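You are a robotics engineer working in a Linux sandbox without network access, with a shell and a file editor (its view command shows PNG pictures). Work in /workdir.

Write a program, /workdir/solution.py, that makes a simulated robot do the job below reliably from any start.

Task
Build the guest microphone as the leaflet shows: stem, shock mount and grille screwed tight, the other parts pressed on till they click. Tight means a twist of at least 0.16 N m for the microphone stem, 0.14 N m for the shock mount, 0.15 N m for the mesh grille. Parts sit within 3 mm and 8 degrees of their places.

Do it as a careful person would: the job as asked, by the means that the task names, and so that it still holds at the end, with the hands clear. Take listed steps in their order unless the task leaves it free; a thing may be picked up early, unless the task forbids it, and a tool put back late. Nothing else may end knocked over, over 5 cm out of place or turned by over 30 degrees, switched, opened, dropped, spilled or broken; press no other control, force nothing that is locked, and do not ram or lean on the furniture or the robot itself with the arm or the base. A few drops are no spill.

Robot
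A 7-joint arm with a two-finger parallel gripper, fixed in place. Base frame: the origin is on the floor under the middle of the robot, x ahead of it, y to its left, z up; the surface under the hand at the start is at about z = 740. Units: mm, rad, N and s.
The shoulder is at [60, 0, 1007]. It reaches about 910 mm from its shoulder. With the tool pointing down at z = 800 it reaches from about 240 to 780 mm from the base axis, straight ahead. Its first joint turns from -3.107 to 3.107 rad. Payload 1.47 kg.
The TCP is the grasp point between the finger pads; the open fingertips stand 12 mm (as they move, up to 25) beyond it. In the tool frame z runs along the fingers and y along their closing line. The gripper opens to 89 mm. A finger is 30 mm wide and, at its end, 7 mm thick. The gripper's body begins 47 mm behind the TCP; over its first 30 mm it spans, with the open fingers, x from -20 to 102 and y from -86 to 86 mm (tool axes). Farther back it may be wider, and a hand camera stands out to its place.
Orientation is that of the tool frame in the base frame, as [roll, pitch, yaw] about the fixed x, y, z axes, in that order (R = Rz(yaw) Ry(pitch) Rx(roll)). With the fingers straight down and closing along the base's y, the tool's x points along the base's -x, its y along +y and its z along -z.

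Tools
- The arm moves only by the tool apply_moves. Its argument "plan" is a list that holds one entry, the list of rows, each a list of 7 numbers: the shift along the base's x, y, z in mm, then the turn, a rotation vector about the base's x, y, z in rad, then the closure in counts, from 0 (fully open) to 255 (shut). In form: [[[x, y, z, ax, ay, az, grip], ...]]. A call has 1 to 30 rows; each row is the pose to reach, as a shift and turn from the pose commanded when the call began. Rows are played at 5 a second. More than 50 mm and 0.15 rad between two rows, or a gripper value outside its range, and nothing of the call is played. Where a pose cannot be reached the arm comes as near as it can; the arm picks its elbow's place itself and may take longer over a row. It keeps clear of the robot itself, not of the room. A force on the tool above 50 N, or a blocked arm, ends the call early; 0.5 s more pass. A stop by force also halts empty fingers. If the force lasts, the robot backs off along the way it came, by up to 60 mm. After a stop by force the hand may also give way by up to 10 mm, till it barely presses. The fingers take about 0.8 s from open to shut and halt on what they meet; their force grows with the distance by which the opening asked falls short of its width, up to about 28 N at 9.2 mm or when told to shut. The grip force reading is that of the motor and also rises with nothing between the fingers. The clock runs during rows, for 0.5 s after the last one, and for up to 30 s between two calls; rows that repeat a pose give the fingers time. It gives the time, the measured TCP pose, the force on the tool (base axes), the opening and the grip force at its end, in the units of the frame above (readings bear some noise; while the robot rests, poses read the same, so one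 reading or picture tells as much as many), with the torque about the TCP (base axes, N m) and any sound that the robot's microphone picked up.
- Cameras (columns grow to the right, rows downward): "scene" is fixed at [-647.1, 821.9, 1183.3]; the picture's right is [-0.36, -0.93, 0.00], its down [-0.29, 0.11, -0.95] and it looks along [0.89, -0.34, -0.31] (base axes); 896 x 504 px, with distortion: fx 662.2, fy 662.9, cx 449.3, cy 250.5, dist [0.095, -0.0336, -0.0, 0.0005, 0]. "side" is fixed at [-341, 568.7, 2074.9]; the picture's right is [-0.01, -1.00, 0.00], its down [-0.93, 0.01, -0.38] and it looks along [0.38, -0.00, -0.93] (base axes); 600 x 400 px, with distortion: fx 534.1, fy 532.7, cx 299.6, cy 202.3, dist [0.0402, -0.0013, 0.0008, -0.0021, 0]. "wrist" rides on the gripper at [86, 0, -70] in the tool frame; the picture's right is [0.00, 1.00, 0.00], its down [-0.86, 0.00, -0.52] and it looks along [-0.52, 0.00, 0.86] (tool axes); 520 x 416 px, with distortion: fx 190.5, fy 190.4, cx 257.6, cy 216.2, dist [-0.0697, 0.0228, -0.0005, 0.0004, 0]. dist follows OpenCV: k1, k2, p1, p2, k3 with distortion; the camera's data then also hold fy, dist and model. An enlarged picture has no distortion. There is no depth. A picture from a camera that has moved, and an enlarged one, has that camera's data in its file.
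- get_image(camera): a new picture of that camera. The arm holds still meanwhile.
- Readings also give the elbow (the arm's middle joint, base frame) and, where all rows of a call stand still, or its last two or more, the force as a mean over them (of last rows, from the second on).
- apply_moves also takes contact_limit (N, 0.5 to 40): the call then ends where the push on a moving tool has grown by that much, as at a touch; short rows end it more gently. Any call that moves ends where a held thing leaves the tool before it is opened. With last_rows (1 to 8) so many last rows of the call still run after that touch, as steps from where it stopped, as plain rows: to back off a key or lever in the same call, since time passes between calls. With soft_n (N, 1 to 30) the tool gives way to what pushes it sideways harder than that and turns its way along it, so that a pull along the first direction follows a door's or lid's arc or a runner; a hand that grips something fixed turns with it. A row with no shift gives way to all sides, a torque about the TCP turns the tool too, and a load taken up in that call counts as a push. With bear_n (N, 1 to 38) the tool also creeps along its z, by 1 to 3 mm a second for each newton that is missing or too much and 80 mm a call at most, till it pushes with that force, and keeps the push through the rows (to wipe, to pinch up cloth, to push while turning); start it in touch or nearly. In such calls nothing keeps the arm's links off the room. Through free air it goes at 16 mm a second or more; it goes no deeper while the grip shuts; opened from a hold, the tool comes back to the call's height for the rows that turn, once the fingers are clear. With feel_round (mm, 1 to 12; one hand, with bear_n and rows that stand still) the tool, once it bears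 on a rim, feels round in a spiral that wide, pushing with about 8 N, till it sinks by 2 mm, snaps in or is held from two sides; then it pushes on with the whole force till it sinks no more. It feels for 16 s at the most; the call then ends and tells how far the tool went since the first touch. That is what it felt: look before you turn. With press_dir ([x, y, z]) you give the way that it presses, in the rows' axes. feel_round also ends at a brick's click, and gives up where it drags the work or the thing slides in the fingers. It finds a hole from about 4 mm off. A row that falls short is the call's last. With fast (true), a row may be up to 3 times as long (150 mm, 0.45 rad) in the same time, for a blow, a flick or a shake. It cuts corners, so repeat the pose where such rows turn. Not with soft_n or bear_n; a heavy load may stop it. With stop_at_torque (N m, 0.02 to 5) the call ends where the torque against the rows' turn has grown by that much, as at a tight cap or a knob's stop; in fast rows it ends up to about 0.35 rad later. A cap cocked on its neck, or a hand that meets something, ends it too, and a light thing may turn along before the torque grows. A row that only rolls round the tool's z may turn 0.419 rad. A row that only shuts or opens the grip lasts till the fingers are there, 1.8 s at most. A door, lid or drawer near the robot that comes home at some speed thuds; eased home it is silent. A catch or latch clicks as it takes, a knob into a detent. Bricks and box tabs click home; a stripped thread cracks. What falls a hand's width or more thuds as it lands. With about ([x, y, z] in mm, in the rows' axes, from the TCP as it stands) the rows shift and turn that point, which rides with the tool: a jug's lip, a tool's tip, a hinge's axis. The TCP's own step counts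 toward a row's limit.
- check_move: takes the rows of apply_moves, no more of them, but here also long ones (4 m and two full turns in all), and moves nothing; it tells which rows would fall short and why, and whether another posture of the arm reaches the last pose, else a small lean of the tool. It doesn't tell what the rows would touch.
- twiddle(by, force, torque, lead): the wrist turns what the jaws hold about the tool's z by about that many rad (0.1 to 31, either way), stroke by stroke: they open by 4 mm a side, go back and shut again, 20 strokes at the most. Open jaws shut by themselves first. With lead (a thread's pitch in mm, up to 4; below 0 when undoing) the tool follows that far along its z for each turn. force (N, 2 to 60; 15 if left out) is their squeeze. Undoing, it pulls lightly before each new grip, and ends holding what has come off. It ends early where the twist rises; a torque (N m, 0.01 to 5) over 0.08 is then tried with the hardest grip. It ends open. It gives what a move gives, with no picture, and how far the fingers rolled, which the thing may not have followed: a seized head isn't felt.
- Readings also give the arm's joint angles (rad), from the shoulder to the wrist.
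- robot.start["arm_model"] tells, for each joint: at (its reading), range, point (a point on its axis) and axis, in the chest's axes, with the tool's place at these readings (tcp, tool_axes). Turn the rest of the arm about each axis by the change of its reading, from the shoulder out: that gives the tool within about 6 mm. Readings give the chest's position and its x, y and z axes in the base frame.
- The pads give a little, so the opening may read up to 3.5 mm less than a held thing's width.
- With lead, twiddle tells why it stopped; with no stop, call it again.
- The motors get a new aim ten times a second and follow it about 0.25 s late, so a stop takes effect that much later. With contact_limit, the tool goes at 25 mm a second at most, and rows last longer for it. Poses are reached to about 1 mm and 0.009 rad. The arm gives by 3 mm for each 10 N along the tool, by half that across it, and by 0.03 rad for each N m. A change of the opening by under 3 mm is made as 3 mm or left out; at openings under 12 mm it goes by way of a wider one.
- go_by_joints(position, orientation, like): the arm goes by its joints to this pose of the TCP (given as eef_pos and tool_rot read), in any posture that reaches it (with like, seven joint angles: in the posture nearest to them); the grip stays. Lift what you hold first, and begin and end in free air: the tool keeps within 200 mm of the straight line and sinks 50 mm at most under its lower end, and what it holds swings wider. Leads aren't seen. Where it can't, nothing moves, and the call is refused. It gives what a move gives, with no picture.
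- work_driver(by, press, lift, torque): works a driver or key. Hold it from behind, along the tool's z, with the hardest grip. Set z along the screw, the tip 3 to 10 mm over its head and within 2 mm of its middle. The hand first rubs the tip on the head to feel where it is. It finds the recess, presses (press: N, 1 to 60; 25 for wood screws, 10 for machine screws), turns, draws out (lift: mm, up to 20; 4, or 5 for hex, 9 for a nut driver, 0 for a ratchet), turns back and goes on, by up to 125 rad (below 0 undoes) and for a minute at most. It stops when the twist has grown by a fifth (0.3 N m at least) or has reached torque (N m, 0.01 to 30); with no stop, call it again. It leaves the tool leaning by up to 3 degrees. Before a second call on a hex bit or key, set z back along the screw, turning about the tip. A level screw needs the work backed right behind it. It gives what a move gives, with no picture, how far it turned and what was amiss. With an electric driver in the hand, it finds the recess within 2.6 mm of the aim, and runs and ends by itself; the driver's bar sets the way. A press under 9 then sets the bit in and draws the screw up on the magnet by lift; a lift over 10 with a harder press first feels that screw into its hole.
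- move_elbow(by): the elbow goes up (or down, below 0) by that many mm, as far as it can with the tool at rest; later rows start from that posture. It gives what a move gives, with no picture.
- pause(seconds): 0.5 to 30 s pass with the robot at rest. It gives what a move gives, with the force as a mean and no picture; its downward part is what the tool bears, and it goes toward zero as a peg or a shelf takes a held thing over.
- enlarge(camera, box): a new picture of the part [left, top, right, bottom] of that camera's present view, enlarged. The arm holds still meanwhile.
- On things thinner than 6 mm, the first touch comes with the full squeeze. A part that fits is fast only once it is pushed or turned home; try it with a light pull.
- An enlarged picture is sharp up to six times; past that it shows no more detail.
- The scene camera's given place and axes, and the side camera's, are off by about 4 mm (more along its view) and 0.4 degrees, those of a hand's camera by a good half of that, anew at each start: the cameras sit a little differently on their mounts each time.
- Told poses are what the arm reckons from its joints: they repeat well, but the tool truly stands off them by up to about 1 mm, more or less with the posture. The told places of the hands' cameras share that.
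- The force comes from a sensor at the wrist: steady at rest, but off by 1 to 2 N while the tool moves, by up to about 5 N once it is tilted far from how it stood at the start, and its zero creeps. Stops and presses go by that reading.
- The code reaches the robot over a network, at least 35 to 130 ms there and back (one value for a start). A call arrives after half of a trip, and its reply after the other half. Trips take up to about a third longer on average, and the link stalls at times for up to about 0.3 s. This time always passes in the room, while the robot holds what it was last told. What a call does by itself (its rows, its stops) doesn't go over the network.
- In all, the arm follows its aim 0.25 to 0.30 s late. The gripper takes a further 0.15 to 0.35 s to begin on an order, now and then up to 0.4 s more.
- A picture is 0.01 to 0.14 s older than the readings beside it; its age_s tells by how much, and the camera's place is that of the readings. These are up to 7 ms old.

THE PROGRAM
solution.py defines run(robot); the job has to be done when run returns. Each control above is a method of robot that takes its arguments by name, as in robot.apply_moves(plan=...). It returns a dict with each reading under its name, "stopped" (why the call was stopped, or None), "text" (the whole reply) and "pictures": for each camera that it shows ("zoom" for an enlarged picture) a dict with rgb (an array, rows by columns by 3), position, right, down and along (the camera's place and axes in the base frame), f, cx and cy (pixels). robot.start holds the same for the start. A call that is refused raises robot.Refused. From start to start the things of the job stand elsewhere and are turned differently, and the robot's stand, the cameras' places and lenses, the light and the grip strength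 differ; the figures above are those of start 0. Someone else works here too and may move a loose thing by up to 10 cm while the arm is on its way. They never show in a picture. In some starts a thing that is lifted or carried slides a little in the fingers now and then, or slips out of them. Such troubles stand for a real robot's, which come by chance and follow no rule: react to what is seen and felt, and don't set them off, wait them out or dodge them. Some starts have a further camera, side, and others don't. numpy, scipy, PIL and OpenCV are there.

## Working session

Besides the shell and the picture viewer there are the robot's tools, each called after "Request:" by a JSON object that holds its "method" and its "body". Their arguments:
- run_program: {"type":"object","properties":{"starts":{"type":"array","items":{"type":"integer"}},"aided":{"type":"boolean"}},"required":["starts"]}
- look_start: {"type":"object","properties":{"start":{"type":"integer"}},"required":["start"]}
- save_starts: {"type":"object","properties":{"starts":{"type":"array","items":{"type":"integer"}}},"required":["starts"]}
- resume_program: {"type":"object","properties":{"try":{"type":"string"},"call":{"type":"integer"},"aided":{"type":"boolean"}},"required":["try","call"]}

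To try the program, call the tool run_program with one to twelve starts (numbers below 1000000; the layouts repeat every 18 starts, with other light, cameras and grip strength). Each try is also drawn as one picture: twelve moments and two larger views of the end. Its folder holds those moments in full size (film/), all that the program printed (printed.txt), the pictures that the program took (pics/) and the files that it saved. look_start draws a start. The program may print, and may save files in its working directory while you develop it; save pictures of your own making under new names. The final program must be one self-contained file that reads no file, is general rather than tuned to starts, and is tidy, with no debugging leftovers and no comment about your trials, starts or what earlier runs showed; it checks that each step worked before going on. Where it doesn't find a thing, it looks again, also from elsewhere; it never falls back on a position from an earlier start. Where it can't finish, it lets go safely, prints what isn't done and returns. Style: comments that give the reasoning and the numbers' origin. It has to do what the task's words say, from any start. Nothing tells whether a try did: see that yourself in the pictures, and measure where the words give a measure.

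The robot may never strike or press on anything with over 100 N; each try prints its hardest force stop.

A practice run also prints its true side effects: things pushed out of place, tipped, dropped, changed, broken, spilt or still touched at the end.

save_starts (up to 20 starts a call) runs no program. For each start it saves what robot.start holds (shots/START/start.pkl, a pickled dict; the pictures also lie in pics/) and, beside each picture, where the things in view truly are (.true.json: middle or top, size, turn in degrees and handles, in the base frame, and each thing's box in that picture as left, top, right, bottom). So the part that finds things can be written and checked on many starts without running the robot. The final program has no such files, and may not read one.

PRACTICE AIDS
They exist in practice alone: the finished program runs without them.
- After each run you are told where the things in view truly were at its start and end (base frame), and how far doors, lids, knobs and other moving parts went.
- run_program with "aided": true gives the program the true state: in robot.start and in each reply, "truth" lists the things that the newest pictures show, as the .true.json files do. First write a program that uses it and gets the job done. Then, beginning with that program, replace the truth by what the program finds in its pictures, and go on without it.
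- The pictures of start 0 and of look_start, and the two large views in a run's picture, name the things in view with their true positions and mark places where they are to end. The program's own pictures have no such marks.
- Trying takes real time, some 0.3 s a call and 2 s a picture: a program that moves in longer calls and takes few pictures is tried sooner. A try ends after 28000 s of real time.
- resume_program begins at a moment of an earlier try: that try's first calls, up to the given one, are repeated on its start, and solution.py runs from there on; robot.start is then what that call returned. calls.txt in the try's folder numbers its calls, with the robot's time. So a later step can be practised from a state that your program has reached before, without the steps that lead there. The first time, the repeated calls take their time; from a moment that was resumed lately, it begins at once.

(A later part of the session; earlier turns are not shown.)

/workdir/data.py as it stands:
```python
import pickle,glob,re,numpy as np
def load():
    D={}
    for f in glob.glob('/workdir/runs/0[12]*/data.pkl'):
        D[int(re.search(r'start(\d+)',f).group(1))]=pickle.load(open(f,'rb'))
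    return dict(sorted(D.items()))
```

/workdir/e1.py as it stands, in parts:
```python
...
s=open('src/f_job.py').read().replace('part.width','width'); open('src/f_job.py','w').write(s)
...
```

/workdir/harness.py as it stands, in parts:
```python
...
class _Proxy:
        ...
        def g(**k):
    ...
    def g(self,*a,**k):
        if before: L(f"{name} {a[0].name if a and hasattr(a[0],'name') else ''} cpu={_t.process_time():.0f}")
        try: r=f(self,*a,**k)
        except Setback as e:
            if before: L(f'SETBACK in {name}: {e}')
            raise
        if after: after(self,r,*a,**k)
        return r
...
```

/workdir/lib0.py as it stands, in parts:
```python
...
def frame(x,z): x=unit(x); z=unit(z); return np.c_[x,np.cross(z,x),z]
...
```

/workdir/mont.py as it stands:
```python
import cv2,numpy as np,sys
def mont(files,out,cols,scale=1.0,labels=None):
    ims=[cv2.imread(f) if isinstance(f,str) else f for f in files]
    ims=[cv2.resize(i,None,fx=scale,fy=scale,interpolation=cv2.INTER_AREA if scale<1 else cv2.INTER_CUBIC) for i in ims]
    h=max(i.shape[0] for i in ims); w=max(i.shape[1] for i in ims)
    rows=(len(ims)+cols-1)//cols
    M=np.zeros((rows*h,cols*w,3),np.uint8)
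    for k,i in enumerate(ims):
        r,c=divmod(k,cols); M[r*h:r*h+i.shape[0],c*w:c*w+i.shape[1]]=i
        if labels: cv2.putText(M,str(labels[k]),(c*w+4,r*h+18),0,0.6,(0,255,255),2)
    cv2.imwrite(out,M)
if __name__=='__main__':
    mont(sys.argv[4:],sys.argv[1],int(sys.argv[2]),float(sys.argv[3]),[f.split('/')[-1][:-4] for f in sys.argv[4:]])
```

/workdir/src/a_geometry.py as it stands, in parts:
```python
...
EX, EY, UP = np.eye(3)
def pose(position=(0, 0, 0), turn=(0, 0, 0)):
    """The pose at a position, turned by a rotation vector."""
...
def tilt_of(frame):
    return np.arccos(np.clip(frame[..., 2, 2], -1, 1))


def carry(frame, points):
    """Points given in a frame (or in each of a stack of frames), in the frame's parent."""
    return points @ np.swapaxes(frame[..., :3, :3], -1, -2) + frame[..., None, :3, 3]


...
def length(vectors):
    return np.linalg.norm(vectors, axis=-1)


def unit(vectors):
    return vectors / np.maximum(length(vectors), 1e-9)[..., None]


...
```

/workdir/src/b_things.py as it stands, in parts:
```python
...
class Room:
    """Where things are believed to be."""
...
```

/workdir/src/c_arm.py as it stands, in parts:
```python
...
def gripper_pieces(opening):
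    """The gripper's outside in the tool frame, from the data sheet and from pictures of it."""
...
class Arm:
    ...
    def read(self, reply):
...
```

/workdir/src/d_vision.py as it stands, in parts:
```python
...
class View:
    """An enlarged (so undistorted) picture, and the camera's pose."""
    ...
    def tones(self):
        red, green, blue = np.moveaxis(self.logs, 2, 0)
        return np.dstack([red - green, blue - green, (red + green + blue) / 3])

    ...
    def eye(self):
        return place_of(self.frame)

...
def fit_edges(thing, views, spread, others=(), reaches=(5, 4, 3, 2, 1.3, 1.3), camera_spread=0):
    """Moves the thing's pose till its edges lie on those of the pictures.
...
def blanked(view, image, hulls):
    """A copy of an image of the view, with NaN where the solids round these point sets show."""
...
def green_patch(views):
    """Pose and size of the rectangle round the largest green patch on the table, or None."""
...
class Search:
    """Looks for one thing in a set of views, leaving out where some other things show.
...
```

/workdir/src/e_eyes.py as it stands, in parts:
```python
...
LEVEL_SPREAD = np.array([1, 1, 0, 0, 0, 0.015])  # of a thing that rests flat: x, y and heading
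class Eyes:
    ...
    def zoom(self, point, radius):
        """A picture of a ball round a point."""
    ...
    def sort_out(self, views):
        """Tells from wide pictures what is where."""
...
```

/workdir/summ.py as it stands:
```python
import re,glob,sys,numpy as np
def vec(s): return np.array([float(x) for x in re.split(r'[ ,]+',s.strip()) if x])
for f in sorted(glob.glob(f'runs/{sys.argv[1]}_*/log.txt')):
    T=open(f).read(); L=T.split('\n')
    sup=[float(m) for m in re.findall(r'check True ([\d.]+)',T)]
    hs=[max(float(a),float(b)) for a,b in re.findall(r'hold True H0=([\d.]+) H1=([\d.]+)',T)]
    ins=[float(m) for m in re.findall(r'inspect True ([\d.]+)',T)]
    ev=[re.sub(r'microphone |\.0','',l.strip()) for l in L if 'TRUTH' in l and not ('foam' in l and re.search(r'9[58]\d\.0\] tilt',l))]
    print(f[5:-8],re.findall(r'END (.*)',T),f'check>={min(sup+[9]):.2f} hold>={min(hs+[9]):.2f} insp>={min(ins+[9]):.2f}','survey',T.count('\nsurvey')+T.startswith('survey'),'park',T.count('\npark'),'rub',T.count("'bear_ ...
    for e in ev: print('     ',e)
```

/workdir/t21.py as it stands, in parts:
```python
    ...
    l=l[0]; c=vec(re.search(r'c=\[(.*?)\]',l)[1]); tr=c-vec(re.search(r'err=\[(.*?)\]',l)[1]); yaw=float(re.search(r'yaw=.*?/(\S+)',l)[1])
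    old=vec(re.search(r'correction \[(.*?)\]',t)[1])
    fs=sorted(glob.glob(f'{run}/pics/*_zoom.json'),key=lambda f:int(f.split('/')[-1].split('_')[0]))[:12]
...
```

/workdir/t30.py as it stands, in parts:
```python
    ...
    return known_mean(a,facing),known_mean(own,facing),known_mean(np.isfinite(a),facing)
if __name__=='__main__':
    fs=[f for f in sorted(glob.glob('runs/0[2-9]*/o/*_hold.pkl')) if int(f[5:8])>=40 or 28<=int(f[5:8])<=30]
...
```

```bash
cd /workdir; cat > t35.py <<'E'
import re,glob,collections,sys,numpy as np
n=0; slides=collections.Counter()
for f in sorted(glob.glob('runs/0[2-9]*/log.txt')):
    L=open(f).read().split('\n')
    if not any(l.startswith('advance microphone stem') for l in L): continue
    n+=1; part=None; picks=0
    for k,l in enumerate(L):
        m=re.match(r'advance (.*?) cpu',l)
        if m: part=m[1]
        if l.startswith('pick'): picks+=1
        if l.startswith('  #') and ('left the tool' in l or 'thud' in l) and 'foam' not in part:
            print(f[5:-8],part,'pick',picks,re.search(r't=([\d.]+)',l)[1],re.search(r'-> \[.*?\] w=[\d.]+',l)[0],l[-70:])
        m=re.search(r'hold True .*moved \[(.*?)\]',l)
        if m:
            v=np.array(m[1].split(),float)
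            if np.linalg.norm(v[:3])>4: slides[part]+=1
print(n,slides)
E
python t35.py | cut -c1-220
```

```text
024_start7 microphone body pick 3 459.4 -> [117.2, 417.9, 818.9] w=13.2 e held thing left the tool; the commanded pose is now the measured one
028_start42 microphone stem pick 4 233.5 -> [302.7, 419.6, 805.5] w=0.0 e held thing left the tool; the commanded pose is now the measured one
040_start67 microphone stem pick 1 205.4 -> [79.1, 504.4, 875.5] w=0.0 e held thing left the tool; the commanded pose is now the measured one
040_start68 microphone stem pick 1 102.9 -> [336.4, 284.4, 847.0] w=0.0 e held thing left the tool; the commanded pose is now the measured one
041_start74 microphone body pick 3 347.7 -> [180.9, 438.4, 933.0] w=27.5 e held thing left the tool; the commanded pose is now the measured one
055_start80 microphone stem pick 1 101.3 -> [112.6, 498.8, 875.0] w=0.0 e held thing left the tool; the commanded pose is now the measured one
055_start85 mesh grille pick 5 468.7 -> [229.7, 229.1, 834.2] w=31.7 e held thing left the tool; the commanded pose is now the measured one
74 Counter({'mesh grille': 14, 'foam cover': 9, 'microphone body': 9, 'pop screen': 9, 'shock mount': 1, 'microphone capsule': 1})
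```

Request:
{"method": "run_program", "body": {"starts": [98,99,100,101,102,103,104], "aided": true}}

```text
start 98: the program ran to its end; ended at 690 s after 441 calls; force stops 0; side effects: none; picture: runs/061_start98/film.png
truly, at the start (base frame, mm): microphone stem middle [115.0, 496.0, 759.0], turned -102.0 degrees; shock mount middle [185.0, 664.0, 768.0], turned 77.0 degrees; microphone body middle [231.0, 288.0, 767.0], turned 93.0 degrees; microphone capsule middle [194.0, 329.0, 757.0], turned -86.0 degrees; mesh grille middle [425.0, 409.0, 769.0], turned -110.0 degrees; foam cover middle [334.0, 217.0, 775.0], turned 41.0 degrees; pop screen middle [74.0, 668.0, 857.0], turned -45.0 degrees
truly, at the end (base frame, mm): microphone stem middle [257.0, 471.0, 799.0], turned 4.0 degrees; shock mount middle [257.0, 471.0, 846.0], turned 82.0 degrees; microphone body middle [257.0, 471.0, 890.0], turned -56.0 degrees; microphone capsule middle [257.0, 471.0, 940.0], turned -82.0 degrees; mesh grille middle [257.0, 471.0, 945.0], turned -98.0 degrees; foam cover middle [257.0, 471.0, 954.0], turned 52.0 degrees; pop screen middle [204.0, 525.0, 876.0], turned -45.0 degrees; microphone foot middle [237.0, 491.0, 763.0], turned -46.0 degrees; green work board middle [209.0, 463.0, 751.0], turned -45.0 degrees; guest microphone leaflet middle [467.0, 710.0, 873.0], turned -32.0 degrees
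The microphone is built.

start 99: the program ran to its end; ended at 651 s after 430 calls; force stops 0; side effects: none; picture: runs/061_start99/film.png
truly, at the start (base frame, mm): microphone stem middle [163.0, 629.0, 759.0], turned 32.0 degrees; shock mount middle [229.0, 709.0, 766.0], turned 174.0 degrees; microphone body middle [324.0, 396.0, 767.0], turned 15.0 degrees; microphone capsule middle [232.0, 294.0, 751.0], turned -44.0 degrees; mesh grille middle [494.0, 392.0, 769.0], turned 177.0 degrees; foam cover middle [350.0, 223.0, 775.0], turned 102.0 degrees; pop screen middle [110.0, 704.0, 857.0], turned -45.0 degrees
truly, at the end (base frame, mm): microphone stem middle [292.0, 507.0, 799.0], turned -149.0 degrees; shock mount middle [292.0, 507.0, 846.0], turned 117.0 degrees; microphone body middle [292.0, 507.0, 890.0], turned -150.0 degrees; microphone capsule middle [292.0, 507.0, 940.0], turned -172.0 degrees; mesh grille middle [292.0, 507.0, 945.0], turned -134.0 degrees; foam cover middle [292.0, 507.0, 954.0], turned 124.0 degrees; pop screen middle [239.0, 562.0, 876.0], turned -46.0 degrees; microphone foot middle [272.0, 527.0, 763.0], turned -46.0 degrees; green work board middle [244.0, 499.0, 751.0], turned -45.0 degrees; guest microphone leaflet middle [517.0, 729.0, 873.0], turned -62.0 degrees
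The microphone is built.

start 100: the program ran to its end; ended at 721 s after 448 calls; force stops 0; side effects: none; picture: runs/061_start100/film.png
truly, at the start (base frame, mm): microphone stem middle [97.0, 563.0, 759.0], turned 114.0 degrees; shock mount middle [-9.0, 609.0, 768.0], turned -39.0 degrees; microphone body middle [392.0, 436.0, 767.0], turned -5.0 degrees; microphone capsule middle [123.0, 417.0, 757.0], turned 109.0 degrees; mesh grille middle [461.0, 264.0, 763.0], turned -180.0 degrees; foam cover middle [277.0, 229.0, 775.0], turned -56.0 degrees; pop screen middle [74.0, 668.0, 857.0], turned -45.0 degrees; green work board middle [209.0, 463.0, 751.0], turned -45.0 degrees; microphone foot middle [237.0, 491.0, 763.0], turned -45.0 degrees
truly, at the end (base frame, mm): microphone stem middle [257.0, 471.0, 799.0], turned -60.0 degrees; shock mount middle [257.0, 471.0, 846.0], turned -62.0 degrees; microphone body middle [257.0, 471.0, 890.0], turned -45.0 degrees; microphone capsule middle [257.0, 471.0, 940.0], turned 85.0 degrees; mesh grille middle [257.0, 471.0, 945.0], turned -146.0 degrees; foam cover middle [257.0, 471.0, 954.0], turned -43.0 degrees; pop screen middle [204.0, 526.0, 876.0], turned -46.0 degrees; microphone foot middle [237.0, 491.0, 763.0], turned -46.0 degrees; green work board middle [209.0, 463.0, 751.0], turned -45.0 degrees; guest microphone leaflet middle [383.0, 700.0, 873.0], turned -37.0 degrees
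The microphone is built.

start 101: the program ran to its end; ended at 693 s after 465 calls; force stops 0; side effects: none; picture: runs/061_start101/film.png
truly, at the start (base frame, mm): microphone stem middle [366.0, 98.0, 759.0], turned 115.0 degrees; shock mount middle [325.0, 308.0, 768.0], turned 18.0 degrees; microphone body middle [438.0, -56.0, 767.0], turned -46.0 degrees; microphone capsule middle [302.0, 102.0, 757.0], turned 140.0 degrees; mesh grille middle [528.0, -114.0, 769.0], turned -18.0 degrees; foam cover middle [400.0, -174.0, 775.0], turned 100.0 degrees; pop screen middle [475.0, 320.0, 857.0], turned -90.0 degrees; microphone foot middle [465.0, 80.0, 763.0], turned -90.0 degrees; green work board middle [425.0, 80.0, 751.0], turned -90.0 degrees
truly, at the end (base frame, mm): microphone stem middle [466.0, 52.0, 799.0], turned -36.0 degrees; shock mount middle [466.0, 52.0, 846.0], turned -25.0 degrees; microphone body middle [466.0, 52.0, 890.0], turned 58.0 degrees; microphone capsule middle [466.0, 52.0, 940.0], turned 105.0 degrees; mesh grille middle [466.0, 52.0, 945.0], turned 12.0 degrees; foam cover middle [466.0, 52.0, 954.0], turned 130.0 degrees; pop screen middle [466.0, 128.0, 876.0], turned -90.0 degrees; microphone foot middle [466.0, 80.0, 763.0], turned -90.0 degrees; green work board middle [425.0, 80.0, 751.0], turned -90.0 degrees; guest microphone leaflet middle [711.0, 100.0, 873.0], turned -79.0 degrees
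microphone body: it is no longer where it was
foam cover: it is not to be seen on its place
The microphone is built.

start 102: the program ran to its end; ended at 624 s after 416 calls; force stops 0; side effects: none; picture: runs/061_start102/film.png
truly, at the start (base frame, mm): microphone stem middle [89.0, 588.0, 759.0], turned 74.0 degrees; shock mount middle [192.0, 658.0, 768.0], turned 91.0 degrees; microphone body middle [309.0, 368.0, 767.0], turned 144.0 degrees; microphone capsule middle [173.0, 440.0, 757.0], turned -60.0 degrees; mesh grille middle [450.0, 334.0, 769.0], turned 7.0 degrees; foam cover middle [354.0, 281.0, 775.0], turned -67.0 degrees; pop screen middle [110.0, 704.0, 857.0], turned -45.0 degrees; green work board middle [244.0, 499.0, 751.0], turned -45.0 degrees
truly, at the end (base frame, mm): microphone stem middle [291.0, 507.0, 799.0], turned 177.0 degrees; shock mount middle [291.0, 507.0, 846.0], turned 102.0 degrees; microphone body middle [291.0, 507.0, 890.0], turned -47.0 degrees; microphone capsule middle [291.0, 507.0, 940.0], turned -77.0 degrees; mesh grille middle [291.0, 507.0, 945.0], turned 52.0 degrees; foam cover middle [291.0, 507.0, 954.0], turned -45.0 degrees; pop screen middle [238.0, 561.0, 876.0], turned -46.0 degrees; microphone foot middle [272.0, 527.0, 763.0], turned -46.0 degrees; green work board middle [244.0, 499.0, 751.0], turned -45.0 degrees; guest microphone leaflet middle [521.0, 726.0, 873.0], turned -47.0 degrees
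The microphone is built.

start 103: the program ran to its end; ended at 770 s after 482 calls; force stops 0; side effects: none; picture: runs/061_start103/film.png
truly, at the start (base frame, mm): microphone stem middle [78.0, 511.0, 759.0], turned 78.0 degrees; shock mount middle [125.0, 675.0, 768.0], turned -60.0 degrees; microphone body middle [305.0, 390.0, 767.0], turned -25.0 degrees; microphone capsule middle [303.0, 465.0, 757.0], turned -47.0 degrees; mesh grille middle [233.0, 235.0, 767.0], turned 120.0 degrees; foam cover middle [441.0, 424.0, 774.0], turned -128.0 degrees; pop screen middle [39.0, 704.0, 857.0], turned -45.0 degrees; microphone foot middle [202.0, 527.0, 763.0], turned -45.0 degrees; green work board middle [173.0, 499.0, 751.0], turned -45.0 degrees
truly, at the end (base frame, mm): microphone stem middle [222.0, 506.0, 799.0], turned 10.0 degrees; shock mount middle [222.0, 506.0, 846.0], turned -60.0 degrees; microphone body middle [222.0, 506.0, 890.0], turned -12.0 degrees; microphone capsule middle [222.0, 506.0, 940.0], turned -39.0 degrees; mesh grille middle [222.0, 506.0, 945.0], turned 114.0 degrees; foam cover middle [222.0, 506.0, 954.0], turned -92.0 degrees; pop screen middle [169.0, 561.0, 876.0], turned -45.0 degrees; microphone foot middle [202.0, 526.0, 763.0], turned -46.0 degrees; green work board middle [173.0, 499.0, 751.0], turned -45.0 degrees; guest microphone leaflet middle [380.0, 784.0, 873.0], turned -57.0 degrees
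The microphone is built.

start 104: the program ran to its end; ended at 653 s after 401 calls; force stops 0; side effects: none; picture: runs/061_start104/film.png
truly, at the start (base frame, mm): microphone stem middle [319.0, 285.0, 759.0], turned -150.0 degrees; shock mount middle [303.0, 425.0, 768.0], turned -60.0 degrees; microphone body middle [244.0, 167.0, 767.0], turned 175.0 degrees; microphone capsule middle [297.0, 190.0, 757.0], turned 68.0 degrees; mesh grille middle [470.0, -30.0, 769.0], turned -16.0 degrees; foam cover middle [332.0, -50.0, 775.0], turned 32.0 degrees; pop screen middle [425.0, 470.0, 857.0], turned -90.0 degrees; microphone foot middle [415.0, 230.0, 763.0], turned -90.0 degrees; green work board middle [375.0, 230.0, 751.0], turned -90.0 degrees; guest microphone leaflet middle [723.0, 176.0, 873.0], turned -98.0 degrees
truly, at the end (base frame, mm): microphone stem middle [414.0, 202.0, 799.0], turned -61.0 degrees; shock mount middle [414.0, 202.0, 846.0], turned -90.0 degrees; microphone body middle [414.0, 202.0, 890.0], turned 166.0 degrees; microphone capsule middle [414.0, 202.0, 940.0], turned 53.0 degrees; mesh grille middle [414.0, 202.0, 945.0], turned 24.0 degrees; foam cover middle [414.0, 202.0, 954.0], turned 51.0 degrees; pop screen middle [416.0, 278.0, 876.0], turned -92.0 degrees; microphone foot middle [415.0, 230.0, 763.0], turned -91.0 degrees; green work board middle [375.0, 230.0, 751.0], turned -90.0 degrees; guest microphone leaflet middle [723.0, 176.0, 873.0], turned -98.0 degrees
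The microphone is built.
```

```bash
cd /workdir; python summ.py 061 | cut -c1-250
```

```text
061_start100 ['calls=448 real=683 cpu=86'] check>=0.32 hold>=0.51 insp>=0.89 survey 1 park 1 rub 1 spiral 0 cramped 0 false 7 thud 0 slants ['90', '78', '0', '65', '0', '0', '0', '10']
061_start101 ['calls=465 real=686 cpu=88'] check>=0.47 hold>=0.56 insp>=0.85 survey 2 park 0 rub 2 spiral 0 cramped 0 false 11 thud 0 slants ['65', '0', '65', '78', '0', '0', '0', '0']
      TRUTH body [442, -55, 767] -> [367, -1, 767] tilt 90 at #185
      TRUTH body [367, -1, 767] -> [361, 13, 767] tilt 90 at #186
      TRUTH body [361, 13, 767] -> [343, 46, 767] tilt 90 at #187
      TRUTH foam cover [463, 54, 979] -> [465, 53, 968] tilt 4 at #423
061_start102 ['calls=416 real=612 cpu=66'] check>=0.48 hold>=0.57 insp>=0.95 survey 1 park 0 rub 0 spiral 0 cramped 0 false 7 thud 0 slants ['78', '0', '65', '0', '0', '0', '20']
061_start103 ['calls=482 real=743 cpu=114'] check>=0.38 hold>=0.47 insp>=0.97 survey 3 park 0 rub 0 spiral 0 cramped 0 false 9 thud 0 slants ['65', '0', '78', '0', '0', '0', '20']
061_start104 ['calls=401 real=643 cpu=66'] check>=0.39 hold>=0.55 insp>=1.03 survey 1 park 0 rub 0 spiral 0 cramped 0 false 7 thud 0 slants ['78', '0', '65', '0', '0', '0', '0']
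061_start98 ['calls=441 real=699 cpu=82'] check>=0.34 hold>=0.55 insp>=0.89 survey 1 park 0 rub 1 spiral 1 cramped 0 false 8 thud 0 slants ['65', '0', '65', '0', '0', '0', '10']
061_start99 ['calls=430 real=643 cpu=70'] check>=0.37 hold>=0.54 insp>=0.94 survey 1 park 0 rub 1 spiral 0 cramped 0 false 8 thud 0 slants ['78', '30', '65', '90', '0', '0', '20']
```

View /workdir/runs/061_start104/film.png

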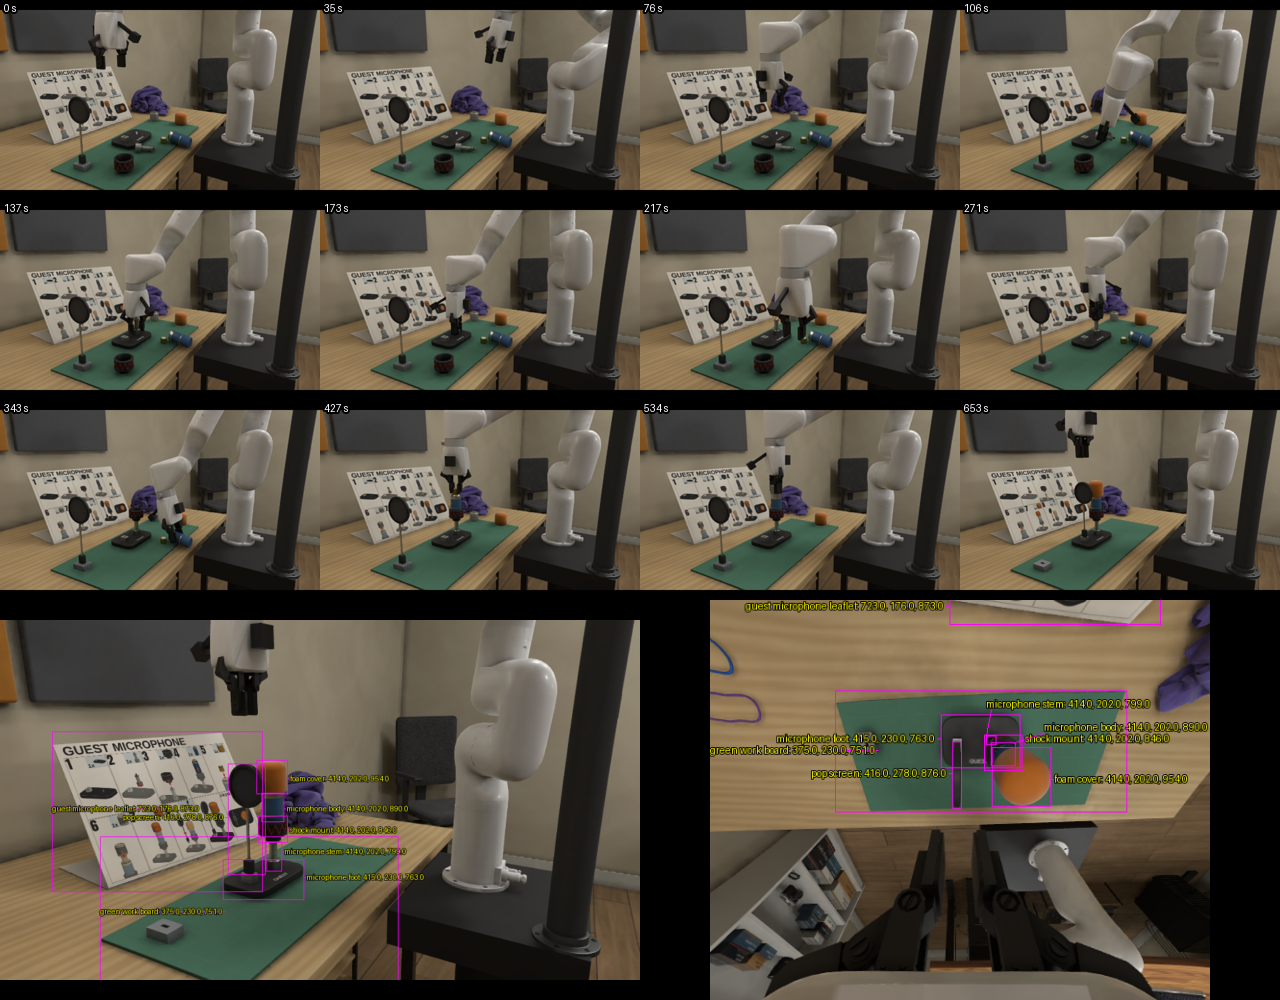

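```bash
cd /workdir; grep -v '^  #' runs/061_start103/log.txt | grep -E "^survey|spot|inspect|^advance|TRUTH|on_seat" | cut -c1-170 | head -70
```

```text
advance microphone stem cpu=1
survey  cpu=1
  spot 1.14 0.00 microphone foot c=[201.2 524.1 763. ] tilt=0.0 err=[-0.8 -2.9  0. ] true tilt=0 yaw=-44.2/-45.0
  spot 1.15 1.14 leaflet c=[364.3 771.2 872.8] tilt=0.0
  spot 0.51 1.15 pop screen c=[ 39.3 705.1 856.8] tilt=0.9 err=[ 0.3  1.1 -0.2] true tilt=0 yaw=-37.9/-45.0
  spot 1.03 0.51 foam cover c=[440.  420.9 769.1] tilt=8.4 err=[-1.  -3.1 -4.9] true tilt=12
  spot 1.03 1.03 microphone body c=[305.1 387.7 764.6] tilt=91.0 err=[ 0.1 -2.3 -2.4] true tilt=90
  spot 0.93 1.03 microphone capsule c=[303.2 462.8 755.4] tilt=5.3 err=[ 0.2 -2.2 -1.6] true tilt=0
  spot 1.14 0.93 shock mount c=[124.7 672.4 762.5] tilt=0.5 err=[-0.3 -2.6 -5.5] true tilt=0
  spot 0.96 1.14 mesh grille c=[233.8 233.9 765.2] tilt=11.1 err=[ 0.8 -1.1 -1.8] true tilt=11
  spot 0.81 0.96 microphone stem c=[ 77.1 503.3 756.5] tilt=103.8 err=[-0.9 -7.7 -2.5] true tilt=96
  spot 1.25 1.25 microphone foot c=[201.4 526.4 763. ] tilt=0.0 err=[-0.6 -0.6  0. ] true tilt=0 yaw=-44.9/-45.0
  spot 1.21 1.25 leaflet c=[366.9 773.1 872.8] tilt=0.0
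  spot 0.72 1.21 pop screen c=[ 38.9 703.2 857.1] tilt=0.4 err=[-0.1 -0.8  0.1] true tilt=0 yaw=-44.0/-45.0
  spot 1.05 0.72 foam cover c=[442.1 423.3 772.3] tilt=9.4 err=[ 1.1 -0.7 -1.7] true tilt=12
  spot 1.05 1.05 microphone body c=[306.2 389.9 769. ] tilt=91.1 err=[ 1.2 -0.1  2. ] true tilt=90
  spot 0.93 1.05 microphone capsule c=[304.6 464.  757.3] tilt=7.2 err=[ 1.6 -1.   0.3] true tilt=0
  spot 1.20 0.93 shock mount c=[125.6 674.8 766.5] tilt=0.3 err=[ 0.6 -0.2 -1.5] true tilt=0
  spot 0.96 1.20 mesh grille c=[235.  236.5 769.7] tilt=11.2 err=[2.  1.5 2.7] true tilt=11
  spot 0.81 0.96 microphone stem c=[ 38.8 689.1 781.2] tilt=21.4 err=[-39.2 178.1  22.2] true tilt=96
inspect microphone stem cpu=39
  inspect False 0.56 microphone stem c=[ 38.8 689.1 784. ] tilt=21.4 err=[-39.2 178.1  25. ] true tilt=96
survey  cpu=42
  spot 1.22 1.22 microphone foot c=[201.4 526.4 763. ] tilt=0.0 err=[-0.6 -0.6  0. ] true tilt=0 yaw=-44.9/-45.0
  spot 1.02 1.03 pop screen c=[ 38.9 703.2 857.1] tilt=0.4 err=[-0.1 -0.8  0.1] true tilt=0 yaw=-44.0/-45.0
  spot 1.03 0.99 foam cover c=[442.1 423.3 772.3] tilt=9.4 err=[ 1.1 -0.7 -1.7] true tilt=12
  spot 1.02 1.02 microphone body c=[306.2 389.9 769. ] tilt=91.1 err=[ 1.2 -0.1  2. ] true tilt=90
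  spot 1.00 1.00 microphone capsule c=[304.6 464.  757.3] tilt=7.2 err=[ 1.6 -1.   0.3] true tilt=0
  spot 1.28 1.28 shock mount c=[125.6 674.8 766.5] tilt=0.3 err=[ 0.6 -0.2 -1.5] true tilt=0
  spot 0.88 0.87 mesh grille c=[235.  236.5 769.7] tilt=11.2 err=[2.  1.5 2.7] true tilt=11
  spot 0.77 0.88 microphone stem c=[203.9 197.6 753.9] tilt=103.2 err=[ 125.9 -313.4   -5.1] true tilt=96
inspect microphone stem cpu=61
  inspect False 0.18 microphone stem c=[203.9 197.6 753.9] tilt=103.2 err=[ 125.9 -313.4   -5.1] true tilt=96
inspect microphone stem cpu=62
  on_seat False [0.11 0.1  0.06 0.06 0.05 0.05 0.06 0.04 0.06 0.1  0.05 0.07]
  inspect False 0.31 microphone stem c=[221.3 506.7 803.5] tilt=0.0 err=[143.3  -4.3  44.5] true tilt=96
survey  cpu=65
  spot 1.26 1.26 microphone foot c=[201.4 526.4 763. ] tilt=0.0 err=[-0.6 -0.6  0. ] true tilt=0 yaw=-44.9/-45.0
  spot 0.70 0.70 pop screen c=[ 38.9 703.2 857.1] tilt=0.4 err=[-0.1 -0.8  0.1] true tilt=0 yaw=-44.0/-45.0
  spot 1.13 1.12 foam cover c=[442.1 423.3 772.3] tilt=9.4 err=[ 1.1 -0.7 -1.7] true tilt=12
  spot 1.10 1.11 microphone body c=[306.2 389.9 769. ] tilt=91.1 err=[ 1.2 -0.1  2. ] true tilt=90
  spot 1.00 0.99 microphone capsule c=[304.6 464.  757.3] tilt=7.2 err=[ 1.6 -1.   0.3] true tilt=0
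  spot 1.16 1.16 shock mount c=[125.6 674.8 766.5] tilt=0.3 err=[ 0.6 -0.2 -1.5] true tilt=0
  spot 0.93 0.95 mesh grille c=[235.  236.5 769.7] tilt=11.2 err=[2.  1.5 2.7] true tilt=11
  spot 0.96 0.93 microphone stem c=[ 75.5 511.2 758.4] tilt=94.0 err=[-2.5  0.2 -0.6] true tilt=96
inspect microphone stem cpu=81
  inspect True 1.08 microphone stem c=[ 77.9 510.3 758.6] tilt=96.5 err=[-0.1 -0.7 -0.4] true tilt=96
advance shock mount cpu=85
inspect shock mount cpu=85
  inspect True 1.27 shock mount c=[125.  674.8 767.8] tilt=0.3 err=[-0.  -0.2 -0.2] true tilt=0
advance microphone body cpu=88
inspect microphone body cpu=88
  inspect True 1.30 microphone body c=[308.4 388.3 767.2] tilt=90.3 err=[0.4 0.3 0.2] true tilt=90
advance microphone capsule cpu=93
inspect microphone capsule cpu=93
  inspect True 1.33 microphone capsule c=[303.2 464.3 757. ] tilt=2.8 err=[ 0.2 -0.7 -0. ] true tilt=0
advance mesh grille cpu=96
inspect mesh grille cpu=96
  inspect True 1.05 mesh grille c=[233.  234.7 765.6] tilt=10.1 err=[ 1.  -0.3 -1.4] true tilt=11
advance foam cover cpu=106
inspect foam cover cpu=106
  inspect True 1.24 foam cover c=[441.6 423.5 773.3] tilt=11.5 err=[ 0.6 -0.5 -0.7] true tilt=12
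  TRUTH foam cover [222.0, 506.0, 997.0] -> [222.0, 507.0, 955.0] tilt 0 at #425
advance pop screen cpu=109
inspect pop screen cpu=109
  inspect True 0.97 pop screen c=[ 38.3 703.3 857.7] tilt=0.2 err=[-0.7 -0.7  0.7] true tilt=0 yaw=-44.9/-45.0
```

```bash
cd /workdir; ls runs/061_start103/o | head -50 | tr '\n' ' '; ls runs/061_start103/pics | head -20 | tr '\n' ' '; cat dev.py | head -60
```

```text
0003_survey.jpg 0004_survey.jpg 0007_survey.jpg 0008_survey.jpg 0011_survey.jpg 0012_survey.jpg 0015_survey.jpg 0016_survey.jpg 0020_survey.jpg 0023_survey.jpg 0027_survey.jpg 0031_clutter.jpg 0031_survey.jpg 0034_inspect.jpg 0034_survey.jpg 0039_inspect.jpg 0039_survey.jpg 0042_inspect.jpg 0042_survey.jpg 0045_survey.jpg 0046_survey.jpg 0049_survey.jpg 0050_survey.jpg 0053_survey.jpg 0054_survey.jpg 0057_survey.jpg 0058_clutter.jpg 0058_survey.jpg 0062_inspect.jpg 0065_inspect.jpg 0069_inspect.jpg 0069_survey.jpg 0072_inspect.jpg 0072_survey.jpg 0075_inspect.jpg 0075_survey.jpg 0078_inspect.jpg 0078_survey.jpg 0081_survey.jpg 0082_survey.jpg 0085_survey.jpg 0086_survey.jpg 0089_survey.jpg 0090_survey.jpg 0093_survey.jpg 0094_clutter.jpg 0094_survey.jpg 0098_inspect.jpg 0102_inspect.jpg 0105_inspect.jpg 000_scene.json 000_scene.png 000_side.json 000_side.png 000_wrist.json 000_wrist.png 004_zoom.json 004_zoom.png 005_zoom.json 005_zoom.png 008_zoom.json 008_zoom.png 009_zoom.json 009_zoom.png 012_zoom.json 012_zoom.png 013_zoom.json 013_zoom.png 017_zoom.json 017_zoom.png import glob,time,pickle
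exec(''.join(open(f).read() for f in sorted(glob.glob('/workdir/'+__import__('os').environ.get('SRC','src')+'/[a-z]_*.py'))))
from data import load
from mont import mont
np.set_printoptions(precision=2,suppress=True,linewidth=170)
def draw(view,rgb,things,others=(),scale=1):
    im=cv2.resize((255*(rgb[:,:,::-1]/255)**0.75).astype(np.uint8),None,fx=scale,fy=scale,interpolation=cv2.INTER_CUBIC)
    for t in things:
        if t.pose is None: continue
        c=visible_edges(t,view,others)
        for u in (view.pixels(carry(t.pose,t.shape.edges[c]))+0.5)*scale-0.5:
            if np.abs(u).max()<5000: cv2.circle(im,tuple((u*8).round().astype(int)),6,(0,0,255),-1,cv2.LINE_AA,3)
    return im
SH={'microphone stem':STEM_SHAPE,'shock mount':MOUNT_SHAPE,'microphone body':BODY_SHAPE,'microphone capsule':CAPSULE_SHAPE,'mesh grille':GRILLE_SHAPE,'foam cover':FOAM_SHAPE,'pop screen':SCREEN_SHAPE,'microphone foot':FOOT_SHAPE}
```

```bash
cd /workdir; python mont.py v/m.jpg 3 0.5 runs/061_start103/o/00{03,04,07,08}_survey.jpg runs/061_start103/o/00{45,46,49,50,57}_survey.jpg && echo ok
```

```text
ok
```

View /workdir/v/m.jpg

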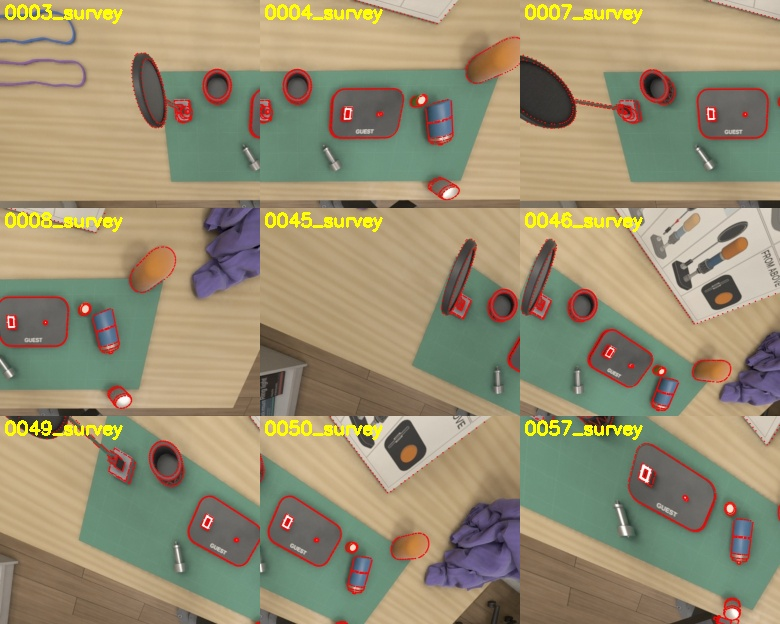

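```bash
cd /workdir; cat data.py; cat t29.py; head -c 900 runs/061_start103/pics/004_zoom.json; echo; grep correction runs/061_start103/log.txt | head -2; ls runs/061_start103/
```

```text
import pickle,glob,re,numpy as np
def load():
    D={}
    for f in glob.glob('/workdir/runs/0[12]*/data.pkl'):
        D[int(re.search(r'start(\d+)',f).group(1))]=pickle.load(open(f,'rb'))
    return dict(sorted(D.items()))
from dev import *
import json,os
boards={}
starts=sorted(int(d) for d in os.listdir('shots'))
for s in starts:
    for c in ('scene','wrist','side'):
        f=f'shots/{s}/pics/000_{c}.true.json'
        if os.path.exists(f):
            for t in json.load(open(f))['things']:
                if 'board' in t['name']: boards[s%18]=pose((*t['centre'][:2],740),UP*np.radians(t['yaw']))
def rep(s,views):
    p=green_patch(views)
    if p is None: return np.full(5,999.)
    B=boards[s%18]; return np.r_[(place_of(p[0])-place_of(B))[:2],np.degrees(wrapped(heading_of(p[0])-heading_of(B))),p[1]-BOARD_SIZE]
E=np.array([rep(s,[View(p) for p in pickle.load(open(f'shots/{s}/start.pkl','rb'))['pictures'].values()]) for s in starts])
print('start pictures',np.percentile(np.abs(E),[50,90,100],axis=0)); print([(s,e) for s,e in zip(starts,E) if np.abs(e).max()>80])
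out=[]
for d in sorted(glob.glob('runs/0[2-9]*')):
    fs=sorted(glob.glob(d+'/pics/*zoom.png'))[:8]
    if len(fs)<8 or not os.path.exists(d+'/log.txt'): continue
    s=int(d.split('start')[1]); views=[]
    for f in fs:
        j=json.load(open(f[:-4]+'.json')); j['rgb']=cv2.imread(f)[:,:,::-1]; views.append(View(j))
    e=rep(s,views); t=np.median(np.concatenate([v.tones[v.green] for v in views]),0)
    t0=np.median(np.concatenate([v.tones[(v.tones[...,0]<-0.18)&(v.tones[...,1]<-0.04)] for v in views]),0)
    out.append(np.r_[e,t-t0])
    if np.abs(e).max()>25 or np.abs(t-t0).max()>0.01: print(d,e,t,t0)
print(len(out),np.percentile(np.abs(out),[50,90,100],axis=0))
{"position": [67.1, 612.0, 1146.3], "right": [0.7052, -0.709, -0.0002], "down": [-0.6679, -0.6644, 0.3353], "along": [-0.2378, -0.2363, -0.9421], "f": 307.0, "cx": 436.4, "cy": 367.3, "age_s": 0.077}
  correction [-0.8  -0.94 -5.12  0.    0.    0.  ]
  correction [-0.8  -0.94 -5.12  0.    0.    0.  ]
calls.txt
film
film.png
log.txt
o
pics
printed.txt
solution.py
```

```bash
cd /workdir; cat > t36.py <<'E'
"""replay of first surveys: python t36.py RUNGLOB [verbose part]"""
from dev import *
import json,os,re,sys
def vec(s): return np.array([float(x) for x in re.split(r'[ ,]+',s.strip()) if x])
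MOUNT=np.eye(4); MOUNT[:3,:3]=np.transpose([[0,1,0],unit(np.array([-0.855,0,-0.519])),unit(np.array([-0.519,0,0.855]))]); MOUNT[:3,3]=(86,0,-70)
class A: held=None
def setup(d,first=0):
    T=open(d+'/log.txt').read()
    corr=pose(vec(re.search(r'correction \[(.*?)\]',T)[1])[:3])
    head=T[:T.index('correction')]
    truth={}
    for m in re.finditer(r'  = (.*?) c=\[(.*?)\] tilt=[\d.]+(?: err=\[(.*?)\] true tilt=(\d+))?(?: yaw=(.*?)/)?',head):
        if m[3]: truth[m[1]]=(vec(m[2])-vec(m[3]),int(m[4]),m[5])
    views=[]
    for f in sorted(glob.glob(d+'/pics/*zoom.png'))[first:]:
        j=json.load(open(f[:-4]+'.json'))
        if j['f']>400: break
        j['rgb']=cv2.imread(f)[:,:,::-1]; v=View(j); v.rgb=j['rgb']
        tool=v.frame@inv(MOUNT); v.frame=v.frame@corr
        v.logs=blanked(v,v.logs,[carry(tool,p) for p in gripper_pieces(89)]); views.append(v)
    views=views[-8:]
    e=Eyes.__new__(Eyes); e.room=Room(); e.arm=A(); e.correction=corr
    e.room.board.pose=green_patch(views)[0]
    e.tint=np.median(np.concatenate([v.tones[v.green] for v in views]),0)
    for v in views: v.tint=e.tint
    c,_,yaw=truth['microphone foot']; e.room.foot.pose=pose((c[0],c[1],746),UP*np.radians(float(yaw)))
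    fit_edges(e.room.board,views,5*LEVEL_SPREAD,[e.room.foot])
    return e,views,truth
def one(d):
    try: e,views,truth=setup(d)
    except Exception as x: return d,'skip '+repr(x)[:60],0
    merits={}; sp=Eyes.spot; sb=Search.best
    def best(s,g):
        r=sb(s,g); merits.setdefault(s.thing.name,r[0]); return r
    Search.best=best
    try: e.sort_out(views)
    except Setback as x: print(d,x)
    Search.best=sb
    out=[]
    for p in e.room.parts:
        if p.name not in truth: continue
        err=999 if p.pose is None else length(p.centre-truth[p.name][0])
        dt=0 if p.pose is None else abs(np.degrees(tilt_of(p.pose))-truth[p.name][1])
        out.append((p.name,round(float(merits.get(p.name,0)),2),round(float(err),1),round(float(dt))))
    return d,out,1
if __name__=='__main__':
    from multiprocessing import Pool
    ds=[d for g in sys.argv[1].split(',') for d in sorted(glob.glob('runs/'+g)) if os.path.exists(d+'/log.txt')]
    R=Pool(2).map(one,ds); allm={}
    for d,out,ok in R:
        if not ok: print(d,out); continue
        bad=[o for o in out if o[2]>10 or o[3]>25]
        if bad: print(d,bad)
        for o in out: allm.setdefault(o[0],[]).append(o[1:])
    for k,v in allm.items():
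        v=np.array(v); g=v[:,1]<=10; print(k,len(v),'good',g.sum(),'merit',np.percentile(v[g,0],[0,10,50]),'err',np.percentile(v[g,1],[50,90]))
E
OMP_NUM_THREADS=1 timeout 560 python t36.py '06*,05[56]*'
```

```text
runs/060_start96 [('microphone stem', 0.84, 10.4, 17)]
runs/061_start103 [('microphone stem', 0.81, 11.6, 16)]
runs/061_start99 [('microphone stem', 0.81, 87.5, 77)]
runs/055_start81 [('microphone stem', 0.81, 10.9, 16), ('shock mount', 0.93, 430.0, 94)]
runs/056_start92 [('microphone stem', 0.92, 286.9, 8)]
runs/056_start93 skip TypeError("'NoneType' object is not subscriptable")
microphone stem 27 good 22 merit [0.83 0.89 1.03] err [2.7  4.93]
shock mount 27 good 26 merit [0.92 1.08 1.22] err [1.85 3.55]
microphone body 27 good 27 merit [0.72 1.01 1.11] err [2.   3.46]
microphone capsule 27 good 27 merit [0.92 0.95 1.08] err [1.9  3.58]
mesh grille 27 good 27 merit [0.83 0.92 1.01] err [2.1  3.74]
foam cover 27 good 27 merit [0.99 1.01 1.14] err [2.   3.74]
pop screen 27 good 27 merit [0.62 0.71 0.81] err [2.1 3.9]
```

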